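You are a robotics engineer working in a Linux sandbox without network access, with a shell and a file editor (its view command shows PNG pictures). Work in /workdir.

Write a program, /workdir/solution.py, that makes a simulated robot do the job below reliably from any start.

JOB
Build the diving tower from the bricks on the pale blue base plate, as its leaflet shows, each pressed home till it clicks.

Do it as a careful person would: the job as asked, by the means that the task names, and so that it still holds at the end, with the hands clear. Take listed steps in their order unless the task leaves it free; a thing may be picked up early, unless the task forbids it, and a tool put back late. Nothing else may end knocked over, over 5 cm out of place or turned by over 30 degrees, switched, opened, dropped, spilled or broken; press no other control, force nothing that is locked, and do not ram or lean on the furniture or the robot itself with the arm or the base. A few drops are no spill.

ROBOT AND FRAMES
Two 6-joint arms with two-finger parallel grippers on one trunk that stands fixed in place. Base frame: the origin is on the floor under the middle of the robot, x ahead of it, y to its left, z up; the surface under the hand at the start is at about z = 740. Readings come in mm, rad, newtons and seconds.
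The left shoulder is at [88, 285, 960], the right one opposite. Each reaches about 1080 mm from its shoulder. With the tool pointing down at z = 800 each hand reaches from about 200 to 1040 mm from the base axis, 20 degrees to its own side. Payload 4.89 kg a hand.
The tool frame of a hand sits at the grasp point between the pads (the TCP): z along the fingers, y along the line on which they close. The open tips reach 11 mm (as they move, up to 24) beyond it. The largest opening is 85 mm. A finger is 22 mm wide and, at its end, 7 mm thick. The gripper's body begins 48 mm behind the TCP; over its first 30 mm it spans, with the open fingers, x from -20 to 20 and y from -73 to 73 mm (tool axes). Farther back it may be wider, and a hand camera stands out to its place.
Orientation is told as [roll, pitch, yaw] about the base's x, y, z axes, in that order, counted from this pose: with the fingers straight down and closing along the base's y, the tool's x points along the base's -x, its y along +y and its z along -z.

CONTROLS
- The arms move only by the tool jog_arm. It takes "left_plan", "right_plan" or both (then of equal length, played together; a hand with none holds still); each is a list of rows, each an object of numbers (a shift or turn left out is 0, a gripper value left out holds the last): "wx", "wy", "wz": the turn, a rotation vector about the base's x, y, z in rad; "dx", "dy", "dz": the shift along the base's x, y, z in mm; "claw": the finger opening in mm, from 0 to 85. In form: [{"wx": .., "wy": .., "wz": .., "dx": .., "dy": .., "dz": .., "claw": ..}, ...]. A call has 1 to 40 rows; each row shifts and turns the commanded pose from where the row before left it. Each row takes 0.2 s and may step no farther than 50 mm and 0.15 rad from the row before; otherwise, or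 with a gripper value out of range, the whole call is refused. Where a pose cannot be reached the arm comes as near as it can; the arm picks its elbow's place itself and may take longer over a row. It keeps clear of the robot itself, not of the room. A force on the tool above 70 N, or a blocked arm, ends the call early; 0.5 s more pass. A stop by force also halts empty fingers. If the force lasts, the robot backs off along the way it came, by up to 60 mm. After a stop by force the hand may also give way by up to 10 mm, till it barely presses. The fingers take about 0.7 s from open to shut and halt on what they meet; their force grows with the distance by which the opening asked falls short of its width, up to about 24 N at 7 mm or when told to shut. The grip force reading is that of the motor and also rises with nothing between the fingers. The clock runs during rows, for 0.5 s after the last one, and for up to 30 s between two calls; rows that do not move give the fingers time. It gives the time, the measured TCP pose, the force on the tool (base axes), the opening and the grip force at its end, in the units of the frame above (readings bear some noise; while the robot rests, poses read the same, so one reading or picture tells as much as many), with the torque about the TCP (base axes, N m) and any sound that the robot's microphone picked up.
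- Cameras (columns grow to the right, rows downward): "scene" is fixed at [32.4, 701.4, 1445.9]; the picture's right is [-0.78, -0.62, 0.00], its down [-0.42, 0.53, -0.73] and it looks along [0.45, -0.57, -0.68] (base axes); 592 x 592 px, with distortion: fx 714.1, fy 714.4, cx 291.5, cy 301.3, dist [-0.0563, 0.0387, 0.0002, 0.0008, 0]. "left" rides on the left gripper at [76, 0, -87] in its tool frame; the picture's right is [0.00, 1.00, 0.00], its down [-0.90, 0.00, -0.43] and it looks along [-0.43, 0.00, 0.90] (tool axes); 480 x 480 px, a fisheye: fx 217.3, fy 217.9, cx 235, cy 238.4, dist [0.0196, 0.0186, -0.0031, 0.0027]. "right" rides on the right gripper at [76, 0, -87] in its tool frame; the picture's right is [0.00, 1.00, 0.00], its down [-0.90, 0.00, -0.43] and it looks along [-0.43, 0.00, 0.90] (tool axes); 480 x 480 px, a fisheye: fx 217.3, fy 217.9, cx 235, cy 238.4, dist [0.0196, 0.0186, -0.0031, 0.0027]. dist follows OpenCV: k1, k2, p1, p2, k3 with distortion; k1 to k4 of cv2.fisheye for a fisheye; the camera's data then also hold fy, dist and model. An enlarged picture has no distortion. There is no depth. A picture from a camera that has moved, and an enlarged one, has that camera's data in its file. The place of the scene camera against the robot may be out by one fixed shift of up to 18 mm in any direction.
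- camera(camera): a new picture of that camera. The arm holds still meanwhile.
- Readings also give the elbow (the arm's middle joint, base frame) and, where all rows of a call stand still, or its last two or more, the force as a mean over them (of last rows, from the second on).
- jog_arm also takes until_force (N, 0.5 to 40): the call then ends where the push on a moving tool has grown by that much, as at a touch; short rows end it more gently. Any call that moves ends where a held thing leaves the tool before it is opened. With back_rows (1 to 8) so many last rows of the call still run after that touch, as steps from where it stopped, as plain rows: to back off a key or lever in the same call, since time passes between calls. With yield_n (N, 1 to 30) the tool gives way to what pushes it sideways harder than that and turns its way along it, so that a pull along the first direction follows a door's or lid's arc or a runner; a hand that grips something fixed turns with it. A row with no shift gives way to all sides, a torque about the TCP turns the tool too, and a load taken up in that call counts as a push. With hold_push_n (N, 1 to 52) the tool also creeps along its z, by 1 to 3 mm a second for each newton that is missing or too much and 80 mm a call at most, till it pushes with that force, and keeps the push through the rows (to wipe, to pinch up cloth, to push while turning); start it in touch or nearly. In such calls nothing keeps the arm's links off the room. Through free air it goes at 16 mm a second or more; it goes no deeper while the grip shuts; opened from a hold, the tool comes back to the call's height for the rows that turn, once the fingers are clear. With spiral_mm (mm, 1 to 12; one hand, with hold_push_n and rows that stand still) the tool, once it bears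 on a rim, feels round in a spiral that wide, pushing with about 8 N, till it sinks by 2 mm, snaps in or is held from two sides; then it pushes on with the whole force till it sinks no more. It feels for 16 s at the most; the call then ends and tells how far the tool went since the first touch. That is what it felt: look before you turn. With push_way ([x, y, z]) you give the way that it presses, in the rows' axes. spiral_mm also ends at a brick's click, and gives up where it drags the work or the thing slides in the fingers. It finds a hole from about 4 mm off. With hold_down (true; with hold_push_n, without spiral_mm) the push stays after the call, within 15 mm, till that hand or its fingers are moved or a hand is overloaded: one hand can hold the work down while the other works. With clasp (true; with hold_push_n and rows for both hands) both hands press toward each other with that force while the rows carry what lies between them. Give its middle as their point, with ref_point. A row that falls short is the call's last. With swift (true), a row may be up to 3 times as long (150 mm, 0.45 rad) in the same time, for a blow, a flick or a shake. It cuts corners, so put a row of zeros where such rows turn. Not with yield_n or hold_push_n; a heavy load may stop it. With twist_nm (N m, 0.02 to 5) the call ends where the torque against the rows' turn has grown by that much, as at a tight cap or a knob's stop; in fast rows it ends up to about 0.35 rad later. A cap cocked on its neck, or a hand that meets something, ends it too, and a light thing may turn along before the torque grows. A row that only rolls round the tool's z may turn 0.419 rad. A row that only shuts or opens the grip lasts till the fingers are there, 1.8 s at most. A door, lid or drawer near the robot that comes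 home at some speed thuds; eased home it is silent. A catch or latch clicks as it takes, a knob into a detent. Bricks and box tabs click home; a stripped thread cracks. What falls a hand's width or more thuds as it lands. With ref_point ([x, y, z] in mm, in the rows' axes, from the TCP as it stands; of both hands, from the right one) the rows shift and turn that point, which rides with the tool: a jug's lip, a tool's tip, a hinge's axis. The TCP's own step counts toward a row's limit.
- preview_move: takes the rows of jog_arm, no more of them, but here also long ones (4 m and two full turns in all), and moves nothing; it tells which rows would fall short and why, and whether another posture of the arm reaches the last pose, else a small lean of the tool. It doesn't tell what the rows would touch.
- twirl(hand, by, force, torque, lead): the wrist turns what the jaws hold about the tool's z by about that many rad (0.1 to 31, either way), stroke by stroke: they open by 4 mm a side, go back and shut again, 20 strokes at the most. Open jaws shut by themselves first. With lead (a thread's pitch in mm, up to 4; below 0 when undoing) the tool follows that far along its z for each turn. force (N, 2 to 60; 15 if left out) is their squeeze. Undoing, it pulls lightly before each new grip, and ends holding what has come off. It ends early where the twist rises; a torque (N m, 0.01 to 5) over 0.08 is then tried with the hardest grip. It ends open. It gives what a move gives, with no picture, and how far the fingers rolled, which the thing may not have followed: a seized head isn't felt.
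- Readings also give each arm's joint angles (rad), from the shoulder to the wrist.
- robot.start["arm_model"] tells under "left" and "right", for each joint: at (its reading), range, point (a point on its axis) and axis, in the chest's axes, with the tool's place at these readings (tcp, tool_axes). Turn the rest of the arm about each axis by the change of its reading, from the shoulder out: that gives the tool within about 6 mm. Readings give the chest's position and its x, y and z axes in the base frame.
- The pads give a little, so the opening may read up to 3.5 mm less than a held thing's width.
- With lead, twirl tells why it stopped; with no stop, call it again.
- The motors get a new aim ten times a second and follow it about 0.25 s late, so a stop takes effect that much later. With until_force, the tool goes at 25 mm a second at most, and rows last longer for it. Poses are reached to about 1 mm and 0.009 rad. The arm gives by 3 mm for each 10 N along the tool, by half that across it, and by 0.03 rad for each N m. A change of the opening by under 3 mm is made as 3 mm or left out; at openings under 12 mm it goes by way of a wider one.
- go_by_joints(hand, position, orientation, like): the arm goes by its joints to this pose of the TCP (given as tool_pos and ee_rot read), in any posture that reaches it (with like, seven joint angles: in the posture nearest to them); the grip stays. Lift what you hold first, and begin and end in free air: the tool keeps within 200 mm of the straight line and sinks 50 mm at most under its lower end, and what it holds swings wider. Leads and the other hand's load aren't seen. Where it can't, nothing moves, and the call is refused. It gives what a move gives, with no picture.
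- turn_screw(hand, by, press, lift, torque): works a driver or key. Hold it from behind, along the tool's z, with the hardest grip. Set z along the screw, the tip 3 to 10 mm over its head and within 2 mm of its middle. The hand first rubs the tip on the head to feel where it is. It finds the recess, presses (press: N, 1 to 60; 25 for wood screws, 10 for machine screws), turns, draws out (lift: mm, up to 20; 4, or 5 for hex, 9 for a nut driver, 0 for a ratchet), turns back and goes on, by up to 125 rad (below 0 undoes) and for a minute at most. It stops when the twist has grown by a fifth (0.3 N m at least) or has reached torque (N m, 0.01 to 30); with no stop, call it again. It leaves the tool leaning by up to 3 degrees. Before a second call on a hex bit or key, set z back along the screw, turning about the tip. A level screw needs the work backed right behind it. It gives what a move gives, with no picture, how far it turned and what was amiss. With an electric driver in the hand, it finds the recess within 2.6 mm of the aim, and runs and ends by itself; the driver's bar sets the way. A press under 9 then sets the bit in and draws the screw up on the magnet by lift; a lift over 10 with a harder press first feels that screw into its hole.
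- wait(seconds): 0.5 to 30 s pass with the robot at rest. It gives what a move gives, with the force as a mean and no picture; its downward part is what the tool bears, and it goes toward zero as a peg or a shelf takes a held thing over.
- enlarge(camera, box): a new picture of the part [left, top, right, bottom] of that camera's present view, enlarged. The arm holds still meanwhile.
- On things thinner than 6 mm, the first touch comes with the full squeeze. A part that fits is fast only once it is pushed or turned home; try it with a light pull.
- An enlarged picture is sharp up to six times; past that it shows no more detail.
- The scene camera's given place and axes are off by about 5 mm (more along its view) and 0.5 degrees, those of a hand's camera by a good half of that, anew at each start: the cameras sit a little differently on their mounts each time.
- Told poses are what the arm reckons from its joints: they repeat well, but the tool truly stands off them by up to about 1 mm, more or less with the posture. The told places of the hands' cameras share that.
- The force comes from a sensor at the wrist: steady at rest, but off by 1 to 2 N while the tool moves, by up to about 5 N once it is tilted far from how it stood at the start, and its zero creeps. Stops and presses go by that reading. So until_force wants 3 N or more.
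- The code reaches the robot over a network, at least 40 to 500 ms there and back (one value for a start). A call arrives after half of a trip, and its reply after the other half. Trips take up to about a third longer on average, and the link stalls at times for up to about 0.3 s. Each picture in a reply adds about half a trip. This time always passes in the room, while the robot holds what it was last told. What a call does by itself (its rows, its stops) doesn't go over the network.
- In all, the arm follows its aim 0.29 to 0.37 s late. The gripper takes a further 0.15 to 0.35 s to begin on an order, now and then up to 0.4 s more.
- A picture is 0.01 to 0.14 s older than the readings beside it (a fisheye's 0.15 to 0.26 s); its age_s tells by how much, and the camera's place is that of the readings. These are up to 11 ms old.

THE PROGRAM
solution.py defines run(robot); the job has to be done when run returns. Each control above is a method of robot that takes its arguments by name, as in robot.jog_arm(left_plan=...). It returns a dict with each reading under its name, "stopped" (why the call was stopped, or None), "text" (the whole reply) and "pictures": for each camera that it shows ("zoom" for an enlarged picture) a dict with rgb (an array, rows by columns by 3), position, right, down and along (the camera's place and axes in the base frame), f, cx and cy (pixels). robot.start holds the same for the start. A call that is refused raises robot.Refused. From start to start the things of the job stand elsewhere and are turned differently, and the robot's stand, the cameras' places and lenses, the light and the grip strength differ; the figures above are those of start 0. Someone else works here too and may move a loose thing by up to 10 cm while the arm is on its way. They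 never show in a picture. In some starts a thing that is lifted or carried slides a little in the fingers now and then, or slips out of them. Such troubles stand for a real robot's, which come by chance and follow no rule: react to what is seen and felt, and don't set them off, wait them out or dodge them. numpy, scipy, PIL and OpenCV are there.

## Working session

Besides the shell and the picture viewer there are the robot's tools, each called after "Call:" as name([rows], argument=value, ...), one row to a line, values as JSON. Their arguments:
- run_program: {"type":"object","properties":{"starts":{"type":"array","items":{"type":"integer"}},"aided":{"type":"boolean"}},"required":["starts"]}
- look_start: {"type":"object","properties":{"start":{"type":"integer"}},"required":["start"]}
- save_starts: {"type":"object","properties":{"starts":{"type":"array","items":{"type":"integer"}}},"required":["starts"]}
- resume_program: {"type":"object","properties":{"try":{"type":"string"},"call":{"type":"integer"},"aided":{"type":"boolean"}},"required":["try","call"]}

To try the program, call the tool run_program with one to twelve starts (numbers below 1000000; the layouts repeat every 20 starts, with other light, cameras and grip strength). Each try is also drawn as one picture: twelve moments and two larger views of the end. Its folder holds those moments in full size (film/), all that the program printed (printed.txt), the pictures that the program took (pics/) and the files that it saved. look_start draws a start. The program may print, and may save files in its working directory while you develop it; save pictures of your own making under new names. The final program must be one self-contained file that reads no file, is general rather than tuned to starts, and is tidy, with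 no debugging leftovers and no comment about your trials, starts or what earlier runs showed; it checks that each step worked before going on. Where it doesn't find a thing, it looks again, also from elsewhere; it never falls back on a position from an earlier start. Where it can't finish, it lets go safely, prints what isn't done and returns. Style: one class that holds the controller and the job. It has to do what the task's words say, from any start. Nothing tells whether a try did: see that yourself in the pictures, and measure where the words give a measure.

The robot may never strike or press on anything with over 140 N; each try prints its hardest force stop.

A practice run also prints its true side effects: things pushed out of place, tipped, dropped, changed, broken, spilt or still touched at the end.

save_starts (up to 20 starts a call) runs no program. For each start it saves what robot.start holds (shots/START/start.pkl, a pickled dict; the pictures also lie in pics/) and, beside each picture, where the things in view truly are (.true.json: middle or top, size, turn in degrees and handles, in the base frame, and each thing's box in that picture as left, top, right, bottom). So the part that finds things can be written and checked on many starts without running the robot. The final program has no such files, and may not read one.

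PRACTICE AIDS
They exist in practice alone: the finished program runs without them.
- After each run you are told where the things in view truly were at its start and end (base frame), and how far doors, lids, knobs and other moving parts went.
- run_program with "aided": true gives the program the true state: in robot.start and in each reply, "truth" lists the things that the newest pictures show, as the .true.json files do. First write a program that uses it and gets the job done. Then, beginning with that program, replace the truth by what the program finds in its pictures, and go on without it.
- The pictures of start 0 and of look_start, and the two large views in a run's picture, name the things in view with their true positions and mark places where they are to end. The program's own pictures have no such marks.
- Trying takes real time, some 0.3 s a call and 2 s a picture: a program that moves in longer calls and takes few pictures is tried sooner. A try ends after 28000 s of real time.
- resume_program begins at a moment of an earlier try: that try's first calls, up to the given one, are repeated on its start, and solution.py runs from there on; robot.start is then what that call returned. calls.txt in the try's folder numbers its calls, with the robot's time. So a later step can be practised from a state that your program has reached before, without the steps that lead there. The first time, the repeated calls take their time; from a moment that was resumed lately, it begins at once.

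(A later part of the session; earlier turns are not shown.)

```bash
cd /workdir/dev; ls; wc -l part1.py part2.py; cat mk.sh; cat x_drop.py; cat dbg.py
```

```text
calib.pkl
collect.py
data.py
dbg.py
geo.py
leaf.png
lib0.py
m.png
mk.sh
mont.py
newvis.py
part1.py
part1_v1.py
part1_v2.py
part1_v3.py
part2.py
part2_v1.py
part2_v2.py
part2_v3.py
ring.py
scenes0.png
scenes12.png
scenes18.png
scenes6.png
sol.py
summ.py
t1.py
t10.py
t11.py
t12.py
t13.py
t14.py
t15.py
t16.py
t2.py
t3.py
t4.py
t5.py
t6.py
t7.py
t8.py
t9.py
towers.pkl
truth.py
vis.py
vw.py
x_drop.py
x_prev.py
x_spiral.py
x_tumble.py
  714 part1.py
  772 part2.py
 1486 total
#!/bin/bash
cd /workdir/dev; cat part1.py part2.py > sol.py
if [ "$1" = final ]; then cp sol.py ../solution.py; else cat sol.py dbg.py $1 > ../solution.py; fi
python3 -c "import ast;ast.parse(open('/workdir/solution.py').read())"; wc -l ../solution.py

# ---- practice only: let pieces fall on the way to their seats, to exercise the recovery
_X = Record(rng=None, done=set())
_place0 = TowerBuilder.place
def _place1(self):
    if _X.rng is None: _X.rng = np.random.default_rng(int(abs(self.robot.start['left_tool_pos'][0]) * 1000 + self.robot.start['pictures']['left']['f'] * 977))
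    r = _X.rng
    if self.step not in _X.done and self.held.grip.rest is None:
        _X.done.add(self.step)
        if r.random() < _PROB:
            here = self.pose(); goal = (self.plate @ seat(self.step))[:3, 3]
            xy = here[:2, 3] + r.uniform(0.05, 1.0) * (goal[:2] - here[:2, 3])
            for _ in range(50):
                a = r.uniform(0, 2 * np.pi); t = r.uniform(*_TILT)
                pose = frame((*xy, TABLE + r.uniform(80, 130)), (t * np.cos(a), t * np.sin(a), 0)) @ spin(heading(here))
                if np.isfinite(self.strain(self.hand, pose)) and self.gap(pose, 85, self.obstacles(self.plate)) > 14 and self.reaches(self.hand, pose):
                    self.travel(pose)
                    piece = self.give_up_held(); self.set_opening(self.width() + 12); self.call('wait', seconds=1)
                    print(f"DROP {self.step} {piece.colour} {piece.shape} tilt {t:.1f}")
                    self.lose(piece, 'test drop')
    _place0(self)
TowerBuilder.place = _place1
_PROB, _TILT = 0.4, (0.3, 1.1)


# ======== development logging (not part of the final file)
import time as _time, pickle as _pickle
_log = open('log.txt', 'w', buffering=1); _print = print
def print(*a, **k):
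    _print(*a, file=_log)
    if a and not str(a[0]).startswith(' ') and 'is home' not in str(a[0]) and 'test drop' not in str(a[0]) and len(_D.said) < 14 or 'built' in str(a[0]) or 'Not done' in str(a[0]): _print(str(a[0])[:90]); _D.said.append(1)
np.set_printoptions(precision=1, suppress=True, linewidth=200)
_D = Record(n=0, views=[], t0=_time.time(), truth=None, last=None, said=[])
def _p(pose): return f"{pose[:3,3]} h{np.degrees(heading(pose)):.1f} t{np.degrees(tilt_of(pose)):.1f}"
_jog = TowerBuilder.jog
def _jog2(self, rows, **o):
    r = _jog(self, rows, **o); R = self.readings
    print(f"   jog {R['time']:.0f} {self.hand[0]} n{len(rows)} {'uf' if list(o)==['until_force'] else o or ''} {_p(self.pose())} F{np.array(R[self.hand+'_wrist_force'])} w{R[self.hand+'_width']}", ('TOUCH' if 'as much as was asked' in str(r) else 'STOP '+str(r)) if r else '', 'HEARD '+str(R.pop('heard')) if R.get('heard') else '')
    return r
TowerBuilder.jog = _jog2
_look = TowerBuilder.look
def _look2(self, c, r):
    _D.b = self; v = _look(self, c, r); _D.n += 1; v.n = _D.n; _D.last = v
    return v
TowerBuilder.look = _look2
_mv = make_view
def make_view(picture, camera, blockers=()):
    v = _mv(picture, camera, blockers)
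    with open('views.pkl', 'ab') as f:
        _pickle.dump(dict(n=_D.n + 1, pic={k: x for k, x in picture.items() if k != 'rgb'}, camera=camera, blockers=blockers, truth=_D.b.readings.get('truth'), built=_D.b.built, plate=_D.b.plate, loose=[vars(p) for p in _D.b.loose]), f)
    return v
def _wrap(name, show):
    f = getattr(TowerBuilder, name)
    def g(self, *a, **k):
        t = _time.process_time(); r = f(self, *a, **k)
        s = show(self, r, *a, **k)
        if s: print(f" {name} #{_D.n} ({_time.process_time()-t:.1f}s): {s}")
        return r
    setattr(TowerBuilder, name, g)
_bf = best_fit
def best_fit(view, model, guesses, **o):
    r = _bf(view, model, guesses, **o); view.best = r.score; return r
_fit = fit
def fit(view, model, pose, **o):
    r = _fit(view, model, pose, **o); view.top = max(getattr(view, 'top', 0), r.score); return r
_wrap('calibrate', lambda s, r: f"{s.hand} {s.mount[s.hand][:3,3]} {s.mount_score[s.hand]:.2f}")
_wrap('note', lambda s, r, p: f"{p.colour} {p.shape} {_p(p.pose)} {getattr(p,'score',0):.2f}")
_wrap('search_plate', lambda s, r: f"{_p(s.plate)} {_D.last.top:.2f}")
_wrap('choose_end', lambda s, r: _p(s.plate))
_wrap('survey', lambda s, r: f"missing {dict(s.missing())} loose {len(s.loose)}")
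_wrap('measure', lambda s, r, p, pose: f"{p.colour} {p.shape} {_D.last.top:.2f} " + ('NONE ' + _p(pose) if r is None else f"{_p(r)} moved {apart(piece_model(p.shape), r, pose):.2f}"))
_wrap('track_held', lambda s, r: f"{_p(s.held.pose)}")
def _tt(s, r, cover=None, thorough=False):
    e = ''
    if cover and s.step is not None:
        m = piece_model(cover[0]); home = min((s.plate @ seat(s.step) @ t for t in symmetries(cover[0])), key=lambda o: apart(m, o, cover[1])); d = inverse(home) @ cover[1]
        e = f" OFF {d[0,3]:.2f} {d[1,3]:.2f} {d[2,3]:.2f} rot {np.degrees(turn_between(np.eye(4), d))} apart {apart(m, home, cover[1], 2):.2f}"
    return f"{_D.last.top:.2f} {_p(s.plate)}{e}"
_wrap('track_tower', _tt)
_wrap('plan', lambda s, r: f"{r.piece.colour} {r.piece.shape} {r.hand} grip {_p(r.grip.pose)} open {r.opening} cost {r.cost:.1f}")
for _n in ('put_aside', 'press_from_above', 'search_near', 'examine', 'inspect'): _wrap(_n, lambda s, r, *a: 'done')
_wrap('build', lambda s, r: f"real {_time.time()-_D.t0:.0f} sim {s.readings['time']}")

_press0 = TowerBuilder.press
def _press1(self, forces):
    e = 'top'
    if self.held:
        m = piece_model(self.held.shape); pose = self.pose() @ self.held.pose
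        home = min((self.plate @ seat(self.step) @ t for t in symmetries(self.held.shape)), key=lambda o: apart(m, o, pose)); d = inverse(home) @ pose
        e = f"{d[0,3]:.2f} {d[1,3]:.2f} {d[2,3]:.2f} " + ' '.join(f'{v:.2f}' for v in np.degrees(turn_between(np.eye(4), d))) + f" tip {-self.held.pose[2,3]-tip_reach(self.width()):.1f}"
    z = self.pose()[2, 3]; _press0(self, forces)
    print(f"  PRESS {self.step} {e} sank {z - self.pose()[2, 3]:.1f} click {self.clicked}")
TowerBuilder.press = _press1
_upd = TowerBuilder.search_near
def _sn(self, place):
    for k in range(1):
        t = self.robot.camera(camera='scene').get('truth') or []
        print('  TRUTH', [(x['name'].replace('two-by-', '')[:14], x['centre'], x['yaw'], x['tilt']) for x in t if 'two-by' in x['name'] and norm(np.array(x['centre'][:2]) - place[:2]) < 160], 'lost at', place)
    return _upd(self, place)
TowerBuilder.search_near = _sn

_hunt = hunt
def hunt(view, colour, shape, spots):
    t = _time.process_time(); r = _hunt(view, colour, shape, spots)
    print(f" hunt #{_D.n} ({_time.process_time()-t:.1f}s) {colour} {shape} spots {len(spots)} {r.score:.2f}", '' if r.pose is None else f"{centre_of(r)} up {r.pose[2,:3]} z {r.pose[:3,2]}")
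    return r
_wrap('reaches', lambda s, r, hand, pose: None if r else f"NO {hand} {_p(pose)}")
```

```bash
cd /workdir/dev; cat part1.py
```

```text
"""Builds the diving tower on the pale blue base plate, in the order of its leaflet.

Pieces are found by their studs and measured by fitting their edges in the hand cameras'
pictures. Each one is aligned with its seat by sight, pressed till it clicks and checked.

Lengths are in mm, angles in rad, poses are 4 x 4 matrices. A piece's frame sits in the middle
of its underside, with z up and x along its length (down the slope of a sloped brick). A hand's
frame sits at the TCP, with y along the line of closing and z from the fingers to the wrist.
"""
import heapq
import re
from collections import Counter
from functools import lru_cache
from itertools import product
from types import SimpleNamespace as Record

import cv2
import numpy as np
from scipy.optimize import least_squares
from scipy.sparse.csgraph import connected_components
from scipy.spatial import ConvexHull, cKDTree
from scipy.spatial.transform import Rotation

PITCH, BRICK, PLATE, STUD, SLOPE_LIP, PLAY = 16.0, 19.2, 6.4, 4.2, 7.0, 0.25
STUD_RIMS, TUBE_RIMS, WALL = (2.9, 4.63), (4.65, 6.45), 2.85
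TABLE = 740.0
UPRIGHT = 0.6       # A piece that is tilted by more than this has tumbled.
SURE = 0.6          # A fit with this score leaves no doubt.
DIRECTIONS = 12     # So many directions of edges are told apart in a search.

# Studs along, studs across, height of the body.
SHAPES = {
    "base plate": (10, 6, PLATE),
    "2x6 plate": (6, 2, PLATE),
    "2x3 plate": (3, 2, PLATE),
    "2x4 brick": (4, 2, BRICK),
    "2x2 brick": (2, 2, BRICK),
    "slope": (2, 2, BRICK),
}

# The leaflet's steps: colour, shape, first column and first row in its view from above,
# height over the base plate, and how many of the piece's columns have studs under them.
STEPS = (
    ("white", "2x4 brick", 0, 0, 0, 4),
    ("red", "2x4 brick", 0, 0, BRICK, 4),
    ("white", "2x4 brick", 0, 0, 2 * BRICK, 4),
    ("yellow", "2x6 plate", 0, 0, 3 * BRICK, 4),
    ("red", "slope", 0, 0, 3 * BRICK + PLATE, 2),
    ("red", "2x4 brick", 0, 4, 0, 4),
    ("yellow", "2x6 plate", 0, 4, BRICK, 4),
    ("orange", "2x3 plate", 7, 4, 0, 3),
    ("green", "2x2 brick", 8, 0, 0, 2),
    ("green", "slope", 8, 0, BRICK, 2),
)
HUES = {"red": 2, "orange": 18, "yellow": 36, "green": 130, "blue": 205}

SIDES = {"left": 1, "right": -1}
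WRIST = 242.0               # From the TCP to the wrist.
WRIST_LINK = 100.0          # From the wrist to the end of the forearm.
WRIST_OFFSET = 134.0        # From the wrist to the arm's plane.
NEAR, FAR = 305.0, 900.0    # The wrist's range from the arm's base.
TWIST = 2.8                 # How far the hand may turn against the arm.
STIFFNESS = 2.8             # N for each mm that the arm gives along the tool.


# ---------------------------------------------------------------- geometry

def frame(shift=(0, 0, 0), turn=(0, 0, 0)):
    pose = np.eye(4)
    pose[:3, :3] = Rotation.from_rotvec(turn).as_matrix()
    pose[:3, 3] = shift
    return pose


def spin(angle):
    return frame(turn=(0, 0, angle))


def apply(pose, points):
    return np.asarray(points, float) @ pose[:3, :3].T + pose[:3, 3]


def inverse(pose):
    return np.linalg.inv(pose)


def norm(vectors):
    return np.linalg.norm(vectors, axis=-1)


def turn_between(start, end):
    return Rotation.from_matrix(end[:3, :3] @ start[:3, :3].T).as_rotvec()


def tilt_of(pose):
    return np.arccos(np.clip(pose[2, 2], -1, 1))


def heading(pose):
    return np.arctan2(pose[1, 0] - pose[0, 1], pose[0, 0] + pose[1, 1])


def lifted(pose, height):
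    return frame((0, 0, height)) @ pose


def backed(pose, way):
    return pose @ frame((0, 0, way))


def apart(model, first, second, axes=3):
    """How far a model's corners lie apart at two poses."""
    return norm((apply(first, model.corners) - apply(second, model.corners))[:, :axes]).max()


def wrap(angle):
    return (angle + np.pi) % (2 * np.pi) - np.pi


def prism(profile, axis, half, spacing):
    """A convex profile, drawn out by +-half along an axis: its planes and points on its edges."""
    corners = np.array([np.insert(np.array(p, float), axis, s * half) for s in (-1, 1) for p in profile])
    planes = np.unique(ConvexHull(corners).equations.round(6) + 0.0, axis=0)
    n = len(profile)
    ends = [(s + i, s + (i + 1) % n) for s in (0, n) for i in range(n)] + [(i, n + i) for i in range(n)]
    edges = []
    for a, b in corners[np.array(ends)]:
        count = int(np.ceil(norm(b - a) / spacing))
        faces = planes[np.argsort(abs(planes @ np.append((a + b) / 2, 1)))[:2], :3]
        edges += [np.r_[a + (b - a) * (k + 0.5) / count, (b - a) / norm(b - a), faces.ravel()] for k in range(count)]
    return Record(planes=planes, edges=np.array(edges), corners=corners)


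def rectangle(left, right, bottom, top):
    return [(left, bottom), (right, bottom), (right, top), (left, top)]


def moved_edges(pose, edges):
    """Rows of point, tangent and the two face normals, carried into another frame."""
    rows = (edges.reshape(-1, 4, 3) @ pose[:3, :3].T).reshape(-1, 12)
    rows[:, :3] += pose[:3, 3]
    return rows


def moved_planes(pose, solids):
    return [planes @ inverse(pose) for planes in solids]


def distance(points, solids):
    """About how far each point lies outside the nearest of some convex solids."""
    return np.min([(points @ p[:, :3].T + p[:, 3]).max(1) for p in solids] + [np.full(len(points), 1e3)], axis=0)


def hidden(points, eye, solids):
    """Which points have one of the solids between them and the eye."""
    rays = eye - points
    blocked = np.zeros(len(points), bool)
    for planes in solids:
        rate = rays @ planes[:, :3].T + 1e-9
        cross = -(points @ planes[:, :3].T + planes[:, 3] + 0.3) / rate
        blocked |= np.where(rate < 0, cross, 0).max(1).clip(0) < np.where(rate > 0, cross, 1).min(1).clip(None, 1)
    return blocked


@lru_cache(None)
def piece_model(shape):
    along, across, height = SHAPES[shape]
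    a, b = along * PITCH / 2 - PLAY, across * PITCH / 2 - PLAY
    profile = rectangle(-a, a, 0, height)
    if shape == "slope":
        profile[2:3] = [(a, SLOPE_LIP), (0, height)]
    body = prism(profile, 1, b, 1.5 if along < 10 else 2.5)
    grid = np.array(list(product(range(1 if shape == "slope" else along), range(across))))
    studs = np.c_[(grid - [(along - 1) / 2, (across - 1) / 2]) * PITCH, np.full(len(grid), height + STUD)]
    angles = np.linspace(0, 2 * np.pi, 16 if along < 10 else 10, endpoint=False)
    circle = list(zip(np.cos(angles), np.sin(angles)))
    rims = [np.r_[stud + [r * x, r * y, 0], -y, x, 0, 0, 0, 1, (x, y, 0) if r == STUD_RIMS[1] else (0, 0, 1)]
            for stud in studs for r in STUD_RIMS for x, y in circle]
    hollow = prism(rectangle(WALL - a, a - WALL, 0, 1), 1, b - WALL, 2.5).edges
    underside = [edge[:6] for edge in hollow if abs(edge[2]) < 0.1]
    underside += [((k + 1 - along / 2) * PITCH + r * x, r * y, 0, -y, x, 0)
                  for k in range(along - 1) for r in TUBE_RIMS for x, y in circle]
    rims += [np.r_[edge, 0, 0, -1, 0, 0, -1] for edge in underside if across == 2]
    low, high = studs.min(0) - STUD_RIMS[1], studs.max(0) + STUD_RIMS[1]
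    crown = prism(rectangle(low[0], high[0], height, height + STUD), 1, high[1], 4)
    return Record(edges=np.vstack([body.edges, rims]), body=[body.planes], grid=grid, studs=studs,
                  corners=body.corners, size=np.array([2 * a, 2 * b, height]), centre=np.array([0, 0, height / 2]),
                  solids=[body.planes, crown.planes], skin=np.vstack([body.edges[::2, :3], crown.edges[:, :3]]))


def seat(index):
    """Where the piece of a step belongs, in the base plate's frame. Slopes fall toward column 0."""
    _, shape, column, row, level, _ = STEPS[index]
    along, across, _ = SHAPES[shape]
    return frame(((column + along / 2 - 5) * PITCH, (3 - row - across / 2) * PITCH, PLATE + level), (0, 0, np.pi))


@lru_cache(None)
def tower_model(built):
    """The base plate with the pieces of some steps on it."""
    parts = [(np.eye(4), piece_model("base plate"))] + [(seat(i), piece_model(STEPS[i][1])) for i in built]
    body = [p for pose, part in parts for p in moved_planes(pose, part.body)]
    studs = np.vstack([apply(pose, part.studs) for pose, part in parts])
    return Record(edges=np.vstack([moved_edges(pose, part.edges) for pose, part in parts]), body=body,
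                  studs=studs[distance(studs, body) > 1], centre=np.array([0, 0, PLATE]),
                  solids=[p for pose, part in parts for p in moved_planes(pose, part.solids)],
                  skin=np.vstack([apply(pose, part.skin) for pose, part in parts]))


def tip_reach(width):
    """How far the fingertips reach beyond the TCP at an opening."""
    return np.sqrt(57 ** 2 - (width / 2 - 5.7) ** 2) - 32.8


@lru_cache(None)
def gripper_model(width):
    y, z = width / 2, -tip_reach(width)
    elbow = (min(62 + width / 5.5, 74), 66 + width / 4)
    fingers = [(rectangle(y, y + 7, z, z + 39), 11), (rectangle(y + 7, y + 14, z + 6.5, z + 45), 7.5),
               ([(y + 2, z + 40), (y + 28, z + 45), (y + 33, z + 50), elbow, (elbow[0] - 5, elbow[1] + 9), (9, 85)], 13),
               ([(y, z + 42), (y + 13, z + 46), (22, 85), (7, 80)], 19)]
    parts = [prism([(side * a, b) for a, b in profile], 0, half, 5) for profile, half in fingers for side in (-1, 1)]
    parts += [prism(rectangle(-15, 15, 48, 100), 1, 38, 10), prism(rectangle(-38, 55, 85, 250), 1, 38, 15),
              prism(rectangle(-100, -67, 85, 120), 1, 13, 8)]
    return Record(solids=[p.planes for p in parts], sight=[p.planes for p in parts[:-2]],
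                  skin=np.vstack([p.edges[:, :3] for p in parts]), tips=np.vstack([p.corners for p in parts[:2]]))


@lru_cache(None)
def pad_model():
    """The outline of the open fingers' pads, as the hand's camera sees it."""
    pads = [prism(rectangle(side * 42.55, side * 49.5, -9.5, 26), 0, 9.5, 1) for side in (-1, 1)]
    edges = np.vstack([pad.edges for pad in pads])
    x, y, z = edges[:, :3].T
    outline = (z < -9.4) | (z < 24) & (abs(y) < 43) & (x > 0)
    return Record(edges=edges[outline], body=[pad.planes for pad in pads], studs=(), centre=np.zeros(3))


@lru_cache(None)
def leaflet_model():
    """The room to be kept free for the leaflet, which leans back from its foot."""
    block = prism([(0, 0), (400, 0), (400, 290), (140, 290)], 1, 900, 2000)
    return Record(solids=[block.planes], skin=block.corners)


@lru_cache(None)
def table_model():
    """The layer over the table in which a piece may lie unseen."""
    layer = prism(rectangle(-900, 900, -50, 16), 1, 900, 2000)
    return Record(solids=[layer.planes], skin=layer.corners)


def laid(model, pose):
    """A pose, shifted so that the model rests on the level z = 0 with its centre over the origin."""
    return frame((*-apply(pose, model.centre)[:2], -apply(pose, model.skin)[:, 2].min())) @ pose


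@lru_cache(None)
def rests(shape):
    """The poses in which a piece can come to lie."""
    model, turns = piece_model(shape), [(0, 0, 0), (np.pi, 0, 0)]
    if model.size[2] > PLATE:
        turns += [(np.pi / 2, 0, 0)] + [(0, -np.pi / 2, 0)] * (shape != "2x2 brick")
    if shape == "slope":
        turns += [(-np.pi / 2, 0, 0), (0, np.pi - np.arctan2(BRICK + STUD - SLOPE_LIP, 1.5 * PITCH - STUD_RIMS[1]), 0)]
    return [laid(model, frame(turn=turn)) for turn in turns]


@lru_cache(None)
def grips(shape):
    """The ways to hold an upright piece: the hand's pose in the piece's frame, and what speaks against it.

    Those with a pose of rest lean so far that they serve only to lay the piece down elsewhere.
    """
    length, breadth, height = piece_model(shape).size
    tips = 4.5 if shape == "slope" else 8.0 if height > PLATE else 1.8
    room = int(length / 2 - 10) // 4
    options = []
    for quarter, shift, lean in product(range(4), range(-4 * room, 4 * room + 1, 4), (0, -0.2, 0.2, -0.38, 0.38)):
        if quarter % 2 == 0 or (shift == 0 and length < 70 and shape != "slope"):
            width = length if quarter % 2 else breadth
            pose = frame((shift, 0, tips + 11 * abs(np.sin(lean)))) @ spin(quarter * np.pi / 2) @ frame(turn=(0, lean, 0))
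            cost = 50 * abs(lean) + 5 * (width > breadth)
            options.append(Record(pose=backed(pose, tip_reach(width)), width=width, cost=cost, rest=None))
    return options + [grip for grip in righting_grips(shape, (0, 0, 1)) if tilt_of(grip.pose) > 0.45]


def best_hold(model, hand, width, verticals):
    """Where a hand that is turned so holds most of a piece, clear of the table with each of some verticals.

    Gives the hand's pose in the piece's frame and the area held.
    """
    across = np.array(list(product(np.arange(-50, 51, 2.5), (0,), np.arange(-50, 51, 2.5))))
    places = model.centre + apply(hand, across)
    skin = gripper_model(round(width)).skin + (0, 0, tip_reach(width))
    for up in verticals:
        lowest = (apply(hand, skin) @ up - np.minimum(1.5 + 0.12 * skin[:, 2], 10)).min()
        places = places[places @ up + lowest > (model.skin @ up).min()]
    places = places[distance(places, model.solids) < 6]
    local = (model.skin - places[:, None]) @ hand[:3, :3]
    places = places[~((abs(local[..., 0]) < 21) & (local[..., 2] > 38)).any(1)]
    pads = apply(hand, [(x, y, z) for y in (1 - width / 2, width / 2 - 1) for x in range(-9, 10, 2) for z in range(1, 20, 2)])
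    areas = 4 * (distance((places[:, None] + pads).reshape(-1, 3), model.body) < 0).reshape(-1, 2, 100).all(1).sum(1)
    return (backed(frame(places[areas.argmax()]) @ hand, tip_reach(width)), areas.max()) if len(places) else (None, 0)


@lru_cache(None)
def righting_grips(shape, up):
    """The ways to hold a tumbled piece, each with a pose to lay it down in, upright or nearer to it.

    up is the vertical in the piece's frame. The hand leans one way to take the piece and the other to lay it down.
    """
    model, up, options = piece_model(shape), np.array(up), []
    for axis, side, way in product((0, 1), (1, -1), (1, -1)):
        if abs(up[axis]) > 0.4 or model.size[axis] > 70:
            continue
        closing, level = side * np.eye(3)[axis], np.eye(4)
        ahead = np.cross(closing, up) / norm(np.cross(closing, up))
        level[:3, :3] = np.column_stack([ahead, closing, np.cross(ahead, closing)])
        due = way * np.arctan2(level[2, 0], level[2, 2]) % (2 * np.pi)
        for turn, lean in product({0, min(due, np.pi / 2), min(due, 1.92)} if due < 3.5 else (), np.arange(0, 1.1, 0.13)):
            if turn - lean < 1.3:
                rest = inverse(level @ frame(turn=(0, way * turn, 0)))
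                pose, area = best_hold(model, level @ frame(turn=(0, way * lean, 0)), model.size[axis], (up, rest[2, :3]))
                if area > 18:
                    cost = 20 + 70 * (due - turn) + 10 * (lean ** 2 + (turn - lean) ** 2) + 600 / area
                    options.append(Record(pose=pose, width=model.size[axis], cost=cost, turn=turn, rest=laid(model, rest)))
    return options


def other_than(hand):
< truncated lines 332-455 >
..., None, 1:]) ** 2).sum(-1) for d in (normal, along))
    strength = np.sqrt(across)
    quality = (across - 2 * aslant).clip(0) / (across + (2.5 * view.noise) ** 2 + 1e-12)
    peak = (strength[:, 1:-1] >= strength[:, :-2]) & (strength[:, 1:-1] > strength[:, 2:])
    merit = peak * (quality * np.sqrt(strength) * np.exp(-0.5 * (offsets / reach) ** 2))[:, 1:-1]
    row, best = np.arange(len(edges)), merit.argmax(1) + 1
    before, at, after = strength[row, best - 1], strength[row, best], strength[row, best + 1]
    way = offsets[best] + (0.5 * (before - after) / np.minimum(before - 2 * at + after, -1e-9)).clip(-0.5, 0.5)
    return pixels, normal, way, quality[row, best] * (merit[row, best - 1] > 0)


def fit(view, model, pose, reaches=(2, 1.5, 1.2, 1, 0.7, 0.5, 0.4, 0.3), slack=(20, 20, 20, 0.3, 0.3, 0.5), blockers=()):
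    """Draws a pose onto the edges in a view. The score is the share of the model's edges that are found.

    reaches: how far to search in each round; slack: how far the pose may be off, along and about the base's axes.
    """
    first, stiffness, score = pose, 1 / np.array(slack) ** 2, 0.0
    for number, reach in enumerate(reaches):
        if number % 3 == 0:
            seen = visible_edges(view, model, pose, blockers)
        centre = apply(pose, model.centre)
        depth = (centre - view.eye) @ view.camera[:3, 2]
        if len(seen) < 30 or depth < 40:
            return Record(pose=pose, score=0.0)
        scale = view.f / depth
        spread = max(reach * scale, 1.0)
        edges = moved_edges(pose, seen)
        pixels, normal, way, quality = find_edges(view, edges, 1.5 * spread)
        by_shift = np.column_stack([((view.pixels(edges[:, :3] + 0.1 * e) - pixels) * normal).sum(1) * 10 for e in np.eye(3)])
        jacobian = np.c_[by_shift, np.cross(edges[:, :3] - centre, by_shift)]
        strayed = np.r_[centre - apply(first, model.centre), turn_between(first, pose)]
        change = np.zeros(6)
        for width in (1, 0.7, 0.5, 0.5):
            weighted = jacobian.T * quality / (1 + ((way - jacobian @ change) / (width * spread)) ** 2) ** 2 / (3 * spread) ** 2
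            change = np.linalg.solve(weighted @ jacobian + np.diag(stiffness), weighted @ way - stiffness * strayed)
        pose = frame(centre + change[:3], change[3:]) @ frame(-centre) @ pose
        score = np.mean(quality * np.exp(-0.5 * ((way - jacobian @ change) / max(0.3 * scale, 0.8)) ** 2))
    return Record(pose=pose, score=float(score))


def best_fit(view, model, guesses, enough=1.0, **options):
    best = Record(pose=None, score=-1.0)
    for guess in guesses:
        best = max(best, fit(view, model, guess, **options), key=lambda found: found.score)
        if best.score >= enough:
            break
    return best


def edge_maps(view, spread):
    """For edges of each direction, how sure it is that one runs within some pixels of each pixel."""
    xx, yy, xy = (a.sum(-1) for a in (view.gx * view.gx, view.gy * view.gy, view.gx * view.gy))
    disc = cv2.getStructuringElement(cv2.MORPH_ELLIPSE, (2 * int(spread / 2) + 1,) * 2)
    grid = np.dstack(np.meshgrid(*(np.arange(n, dtype=np.float32) for n in xx.shape[::-1])))
    maps = []
    for angle in np.arange(DIRECTIONS) * np.pi / DIRECTIONS:
        normal = np.float32([-np.sin(angle), np.cos(angle)])
        across = normal[0] ** 2 * xx + normal[1] ** 2 * yy + 2 * normal.prod() * xy
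        quality = (3 * across - 2 * (xx + yy)).clip(0) / (across + (4 * view.noise) ** 2 + 1e-12)
        beside = np.maximum(*(cv2.remap(across, grid + side * normal, None, cv2.INTER_LINEAR) for side in (-1, 1)))
        maps.append(cv2.GaussianBlur(cv2.dilate(quality * (across > 0.8 * beside), disc), (0, 0), max(spread / 2, 0.6)))
    return np.array(maps) - np.mean(maps, axis=0)


def match(view, maps, edges, shifts):
    """How well edges agree with a view at each of many shifts."""
    pixels = view.pixels(edges[:, :3] + shifts.mean(0))
    along = view.pixels(edges[:, :3] + shifts.mean(0) + 0.1 * edges[:, 3:6]) - pixels
    direction = np.rint(np.arctan2(along[:, 1], along[:, 0]) * DIRECTIONS / np.pi).astype(int) % DIRECTIONS
    pixels = np.rint(view.pixels(shifts[:, None] + edges[:, :3])).astype(int).clip(0, np.array(maps.shape[:0:-1]) - 1)
    return maps[direction, pixels[..., 1], pixels[..., 0]].mean(1)


def nudged(view, model, pose, blockers=(), reach=7):
    """A pose, shifted on the level to where its edges agree best with a view."""
    edges = moved_edges(pose, visible_edges(view, model, pose, blockers))
    if len(edges) < 30:
        return pose
    steps = np.arange(-reach, reach + 0.1, 0.7)
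    shifts = np.array(list(product(steps, steps, (0,))))
    maps = edge_maps(view, 0.6 * view.f / norm(pose[:3, 3] - view.eye))
    return frame(shifts[match(view, maps, edges[::len(edges) // 700 + 1], shifts).argmax()]) @ pose


def stud_peaks(view, height):
    """Where the view shows the rings of studs, as points on a level plane."""
    cell = 0.6
    rows, columns = view.rgb.shape[:2]
    middle = view.pixels(view.eye + view.camera[:3, 2])
    rays = np.array([[*(np.array(c) - middle) / view.f, 1] for c in product((0, columns), (0, rows))]) @ view.camera[:3, :3].T
    ground = rays[:, :2] * ((view.eye[2] - height) / np.maximum(-rays[:, 2:], 0.05))
    low, high = view.eye[:2] + ground.min(0).clip(-450, 450), view.eye[:2] + ground.max(0).clip(-450, 450)
    xs, ys = np.arange(low[0], high[0] + 20, cell), np.arange(low[1], high[1] + 20, cell)
    plane = np.stack(np.broadcast_arrays(xs[:, None], ys[None], height), -1)
    top = cv2.remap(view.rgb, view.pixels(plane).astype(np.float32), None, cv2.INTER_LINEAR, borderMode=cv2.BORDER_REPLICATE)
    gx, gy = gradients(top, 0.7)
    xx, yy, xy = (cv2.GaussianBlur(a.sum(-1), (0, 0), 0.7) for a in (gx * gx, gy * gy, gx * gy))
    y, x = np.mgrid[-9:10, -9:10] * cell
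    radius, angle = np.hypot(x, y), 2 * np.arctan2(y, x)
    ring = ((radius > 2.3) & (radius < 5)) / np.maximum(radius, 1)
    ring /= ring.sum()
    total = xx + yy + 0.02 ** 2
    response = cv2.filter2D((xx - yy) / total, -1, ring * np.cos(angle)) + cv2.filter2D(2 * xy / total, -1, ring * np.sin(angle))
    peaks = (response == cv2.dilate(response, np.ones((15, 15)))) & (response > 0.42)
    points, strength = plane[peaks], response[peaks]
    keep = in_picture(view, points) & ~hidden(points, view.eye, view.blockers)
    points, strength = points[keep], strength[keep]
    span = norm(points[:, None] - points[None])
    echo = (strength[None] > strength[:, None]) & (span < 10) | (strength[None] > strength[:, None] + 0.12) & (span < 13.5)
    return points[~echo.any(1)]


def stud_groups(view, height, known=()):
    """Studs that stand next to each other, with their places on a common grid; large groups first."""
    points = stud_peaks(view, height)
    if len(known):
        rays = known - view.eye
        points = points[cKDTree(view.eye + rays * (height - view.eye[2]) / rays[:, 2:]).query(points)[0] > 4]
    steps = points[None, :, :2] - points[:, None, :2]
    linked = (norm(steps) > 10) & (norm(steps) < 19.5)
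    labels = connected_components(linked)[1] if len(points) else np.array([])
    groups = []
    for label in set(labels):
        members = np.flatnonzero(labels == label)
        if len(members) < 2:
            continue
        links = steps[members][linked[members]]
        angle = np.angle(np.exp(4j * np.arctan2(links[:, 1], links[:, 0])).sum()) / 4
        local = steps @ spin(angle)[:2, :2]
        square = linked & (abs(local).min(-1) < 0.4 * abs(local).max(-1))
        queue = [members[square[members].sum(1).argmax()]]
        cells = {queue[0]: np.zeros(2, int)}
        for i in queue:
            for j in np.flatnonzero(square[i]):
                if j not in cells:
                    cells[j] = cells[i] + np.rint(local[i, j] / norm(local[i, j])).astype(int)
                    queue.append(j)
        if len(queue) > 1:
            groups.append(Record(points=points[queue], cells=np.array([cells[i] for i in queue]), angle=angle))
    return sorted(groups, key=lambda group: -len(group.points))


def pose_from_studs(view, studs, points, angle):
    """The pose that puts a model's studs where they are seen, for a piece that lies about level on the table."""
    def placed(v):
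        return frame(v[:3], (v[3], v[4], 0)) @ spin(v[5])

    def misfit(v):
        seen = view.pixels(apply(placed(v), studs)) - view.pixels(points)
        return np.r_[seen.ravel() * norm(points[0] - view.eye) / view.f / 0.5, (v[2] - TABLE - 4) / 4, v[3:5] / 0.15]

    start = points.mean(0) - apply(spin(angle), studs.mean(0))
    return placed(least_squares(misfit, np.r_[start[:2], TABLE + 4, 0, 0, angle], loss="soft_l1", max_nfev=12).x)


def placings(view, group, shape, turns, limit):
    """Poses at which a shape's studs cover most of a group's, with the share that they cover."""
    model, options = piece_model(shape), []
    for turn in range(turns):
        cells = np.rint(group.cells @ spin(turn * np.pi / 2)[:2, :2]).astype(int)
        size = model.grid.max(0)
        for corner in product(*(range(cells[:, k].min() - size[k], cells[:, k].max() + 1) for k in (0, 1))):
            inside = ((cells >= corner) & (cells <= size + corner)).all(1)
            if inside.sum() >= max(2, 0.5 * len(cells), min(0.5 * len(model.grid), 8)):
                options.append((inside, model.studs[(cells[inside] - corner) @ [size[1] + 1, 1]], turn))
    options.sort(key=lambda option: -option[0].sum())
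    return [(pose_from_studs(view, studs, group.points[inside], group.angle + turn * np.pi / 2), inside.mean())
            for inside, studs, turn in options[:limit] if inside.sum() >= options[0][0].sum() - 1]


def colour_of(view, model, pose):
    """The colour of a piece, judged by its most vivid part, since glare washes out the rest."""
    mask = np.zeros(view.rgb.shape[:2], np.uint8)
    corners = model.corners[(model.corners[:, 2] > 1) | (tilt_of(pose) > UPRIGHT)] * [0.85, 0.85, 1]
    cv2.fillConvexPoly(mask, cv2.convexHull(view.pixels(apply(pose, corners)).clip(-2e3, 2e3).astype(np.int32)), 1)
    samples = cv2.blur(view.rgb, (3, 3))[mask > 0][None]
    if samples.size < 60:
        return None
    hsv = cv2.cvtColor(samples, cv2.COLOR_RGB2HSV)[0].astype(float)
    vivid = hsv[:, 1] >= np.percentile(hsv[:, 1], 70)
    hue, saturation, _ = cv2.cvtColor(np.median(samples[0][vivid], axis=0).astype(np.float32)[None, None] / 255, cv2.COLOR_RGB2HSV)[0, 0]
    name = min(HUES, key=lambda key: abs(wrap(np.radians(hue - HUES[key]))))
    return name if saturation > (0.2 if name in ("green", "blue") else 0.4) else "white"


def rocked(pose, model, angle):
    """A pose, and the same pose tipped to each side about the studs, or about whatever else is on top."""
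    up = pose[2, :3]
    pivot = model.studs.mean(0) if tilt_of(pose) < UPRIGHT else model.centre + up * ((model.skin - model.centre) @ up).max()
    axes = np.delete(np.eye(3), abs(up).argmax(), axis=0)
    return [pose] + [pose @ frame(pivot, way * axis) @ frame(-pivot) for axis in axes[::-1] for way in (angle, -angle)]


def recognise(view, group):
    """The piece that a group of studs belongs to, or None."""
    best, merit = None, 0.0
    for shape in list(SHAPES)[1:]:
        model = piece_model(shape)
        for guess, share in placings(view, group, shape, 4 if shape == "slope" else 2, 4):
            found = best_fit(view, model, rocked(guess, model, 0.2), enough=0.7)
            colour = colour_of(view, model, found.pose)
            wanted = any(step[:2] == (colour, shape) for step in STEPS)
            if wanted and found.score > 0.45 and found.score * (1 + share) > merit:
                best, merit = Record(colour=colour, shape=shape, pose=found.pose, score=found.score), found.score * (1 + share)
    return best


def climb_grid(view, model, found, **options):
    """Makes sure that a fit isn't off by whole studs."""
    while True:
        shifts = ((PITCH, 0, 0), (-PITCH, 0, 0), (0, PITCH, 0), (0, -PITCH, 0))
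        other = best_fit(view, model, [found.pose @ frame(shift) for shift in shifts], reaches=(1, 0.7, 0.5, 0.3), **options)
        if other.score < found.score + 0.01:
            return found
        found = other


def likely_poses(view, shape, spots):
    """For each way in which a shape can lie, the few poses on some spots that agree best with a view."""
    model, poses = piece_model(shape), []
    maps = edge_maps(view, 2 * view.f / norm(spots.mean(0) - view.eye))
    tiles = np.unique(np.floor((spots - spots.min(0)) / 90), axis=0, return_inverse=True)[1].ravel()
    for rest in rests(shape):
        guesses = []
        for tile, turn in product(range(tiles.max() + 1), np.linspace(0, 2 * np.pi, 48, endpoint=False)):
            places = spots[tiles == tile]
            pose = frame(places.mean(0), (0, 0, turn)) @ rest
            edges = moved_edges(pose, visible_edges(view, model, pose, ()))
            if len(edges) >= 30:
                scores = match(view, maps, edges[::len(edges) // 80 + 1], places - places.mean(0))
                guesses.append((scores.max(), frame(places[scores.argmax()], (0, 0, turn)) @ rest))
        poses += [pose for _, pose in sorted(guesses, key=lambda guess: -guess[0])[:4]]
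    return poses


def hunt(view, colour, shape, spots):
    """The best fit of a piece in a view, whichever way up it lies on one of some spots."""
    model, best = piece_model(shape), Record(colour=colour, shape=shape, pose=None, score=0.0)
    spots = spots[in_picture(view, spots) & ~hidden(spots, view.eye, view.blockers)]
    for guess in likely_poses(view, shape, spots) if len(spots) else ():
        found = best_fit(view, model, rocked(guess, model, 0.25), enough=0.75)
        if found.score > max(best.score - 0.1, 0.3):
            found = climb_grid(view, model, best_fit(view, model, rocked(found.pose, model, 0.2), enough=0.75))
        foot = np.r_[apply(found.pose, model.centre)[:2], apply(found.pose, model.skin)[:, 2].min()]
        supported = norm((spots - foot) / (6, 6, 12)).min() < 1
        if found.score > best.score and supported and colour_of(view, model, found.pose) == colour:
            best.pose, best.score = found.pose, found.score
    return best


def find_plate(view, built):
    """The base plate with the pieces of some steps on it, wherever it stands in a view."""
    model, best = tower_model(built), Record(pose=None, score=0.0)
    for group in stud_groups(view, TABLE + 18)[:2]:
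        guesses = [pose for pose, _ in placings(view, group, "base plate", 2, 6)] if len(group.points) > 12 else []
        for turn in (0, np.pi) if guesses and built else (0,) if guesses else ():
            found = climb_grid(view, model, best_fit(view, model, [pose @ spin(turn) for pose in guesses]))
            if found.score > best.score and (built or colour_of(view, piece_model("base plate"), found.pose) == "blue"):
                best = found
    return best
```

```bash
cd /workdir/dev; sed -n 328,460p part1.py
```

```text
    return options


def other_than(hand):
    return "left" if hand == "right" else "right"


def symmetries(shape):
    count = {"slope": 1, "2x2 brick": 4}.get(shape, 2)
    return [spin(2 * np.pi * k / count) for k in range(count)]


def bearing_point(index):
    """The middle of the part of a step's piece that has studs under it, in its seat's frame."""
    return np.array([(SHAPES[STEPS[index][1]][0] - STEPS[index][5]) * PITCH / 2, 0, 0])


def centre_of(piece):
    return apply(piece.pose, piece_model(piece.shape).centre)


def holds(piece):
    """The ways to hold a piece as it lies."""
    tilt = tilt_of(piece.pose)
    righting = righting_grips(piece.shape, tuple(piece.pose[2, :3].round(2))) if tilt > UPRIGHT else []
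    return righting + (grips(piece.shape) if tilt < 1.0 else [])


def way_round(pose):
    """Poses that the hand passes on its way down to a grip and up from it."""
    return [backed(pose, 16)] + [lifted(backed(pose, way), height) for way in (0, 32, 65) for height in (0, 15, 30, 50, 75)]


def cheapest(options, surcharge, check=None):
    """The option of the lowest finite cost that passes a check. Surcharge and check are asked only where they matter."""
    queue = [(option.cost, number, False) for number, option in enumerate(options)]
    heapq.heapify(queue)
    while queue and queue[0][0] < np.inf:
        cost, number, settled = heapq.heappop(queue)
        if not settled:
            heapq.heappush(queue, (cost + surcharge(options[number]), number, True))
        elif check is None or check(options[number]):
            options[number].cost = cost
            return options[number]
    return None


def crowding(gap):
    """What speaks against a narrow gap."""
    return 3 * max(0, 5 - gap) + 0.3 * max(0, 12 - gap) if gap > 0.3 else np.inf


def clearance(model, pose, obstacles):
    """The narrowest gap between a model at a pose and obstacles, given as (model, pose) pairs."""
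    gap = 50.0
    for other, place in obstacles:
        if norm(place[:2, 3] - pose[:2, 3]) < 130 + 150 * norm(pose[:2, 2]) + abs(other.skin[:, :2]).max():
            into = inverse(place) @ pose
            gap = min(gap, distance(apply(into, model.skin), other.solids).min(),
                      distance(apply(inverse(into), other.skin), model.solids).min())
    return gap


# ---------------------------------------------------------------- vision

def camera_pose(picture):
    pose = np.eye(4)
    pose[:3] = np.column_stack([picture[key] for key in ("right", "down", "along", "position")])
    return pose


def project(lens, camera, points):
    """The pixels at which a camera sees points."""
    seen = (points - camera[:3, 3]) @ camera[:3, :3]
    if lens.get("model") == "fisheye":
        radius = norm(seen[..., :2]) + 1e-9
        angle = np.arctan2(radius, seen[..., 2])
        scale = angle * (1 + sum(k * angle ** (2 * i + 2) for i, k in enumerate(lens["dist"]))) / radius
    else:
        scale = 1 / np.maximum(seen[..., 2], 1e-3)
    return seen[..., :2] * scale[..., None] * [lens["f"], lens.get("fy", lens["f"])] + [lens["cx"], lens["cy"]]


def gradients(rgb, blur):
    logged = np.log(cv2.GaussianBlur(rgb.astype(np.float32), (0, 0), blur) + 25)
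    return cv2.Sobel(logged, -1, 1, 0, scale=1 / 8), cv2.Sobel(logged, -1, 0, 1, scale=1 / 8)


def make_view(picture, camera, blockers=()):
    """A picture made ready for measuring; blockers are the solids that may stand in the way."""
    gx, gy = gradients(picture["rgb"], 1.0)
    return Record(rgb=picture["rgb"], gx=gx, gy=gy, noise=float(np.median(norm(gx[::4, ::4]))), f=picture["f"],
                  camera=camera, eye=camera[:3, 3], blockers=list(blockers),
                  pixels=lambda points: project(picture, camera, points))


def in_picture(view, points):
    pixels = view.pixels(points)
    return ((pixels > 3) & (pixels < np.array(view.rgb.shape[1::-1]) - 4)).all(-1)


def visible_edges(view, model, pose, blockers):
    eye = apply(inverse(pose), view.eye)
    rays = eye - model.edges[:, :3]
    rays /= norm(rays)[:, None]
    facing = np.maximum((rays * model.edges[:, 6:9]).sum(1), (rays * model.edges[:, 9:]).sum(1)) > 0.05
    keep = facing & in_picture(view, apply(pose, model.edges[:, :3]))
    edges, rays = model.edges[keep], rays[keep]
    if len(model.studs):
        tree = cKDTree(model.studs * [1, 1, 2])
        off_rim = tree.query(edges[:, :3] * [1, 1, 2])[0] > 4.7
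        for step in (2, 4, 6):
            keep = ~off_rim | (tree.query((edges[:, :3] + step * rays + [0, 0, 1]) * [1, 1, 2])[0] > 5.6)
            edges, rays, off_rim = edges[keep], rays[keep], off_rim[keep]
    return edges[~hidden(edges[:, :3], eye, model.body + moved_planes(inverse(pose), view.blockers + list(blockers)))]


def find_edges(view, edges, reach):
    """For each model edge point: its normal in the picture, the way to the real edge, and that edge's quality."""
    pixels = view.pixels(edges[:, :3])
    along = view.pixels(edges[:, :3] + 0.1 * edges[:, 3:6]) - pixels
    along /= norm(along)[:, None] + 1e-12
    normal = along[:, ::-1] * [-1, 1]
    span = int(np.ceil(2.5 * reach)) + 2
    offsets = np.arange(-span, span + 1.0)
    samples = (pixels[:, None] + offsets[:, None] * normal[:, None]).astype(np.float32)
    gx, gy = (cv2.remap(g, samples, None, cv2.INTER_LINEAR) for g in (view.gx, view.gy))
    across, aslant = (((gx * d[:, None, :1] + gy * d[:, None, 1:]) ** 2).sum(-1) for d in (normal, along))
    strength = np.sqrt(across)
    quality = (across - 2 * aslant).clip(0) / (across + (2.5 * view.noise) ** 2 + 1e-12)
    peak = (strength[:, 1:-1] >= strength[:, :-2]) & (strength[:, 1:-1] > strength[:, 2:])
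    merit = peak * (quality * np.sqrt(strength) * np.exp(-0.5 * (offsets / reach) ** 2))[:, 1:-1]
    row, best = np.arange(len(edges)), merit.argmax(1) + 1
```

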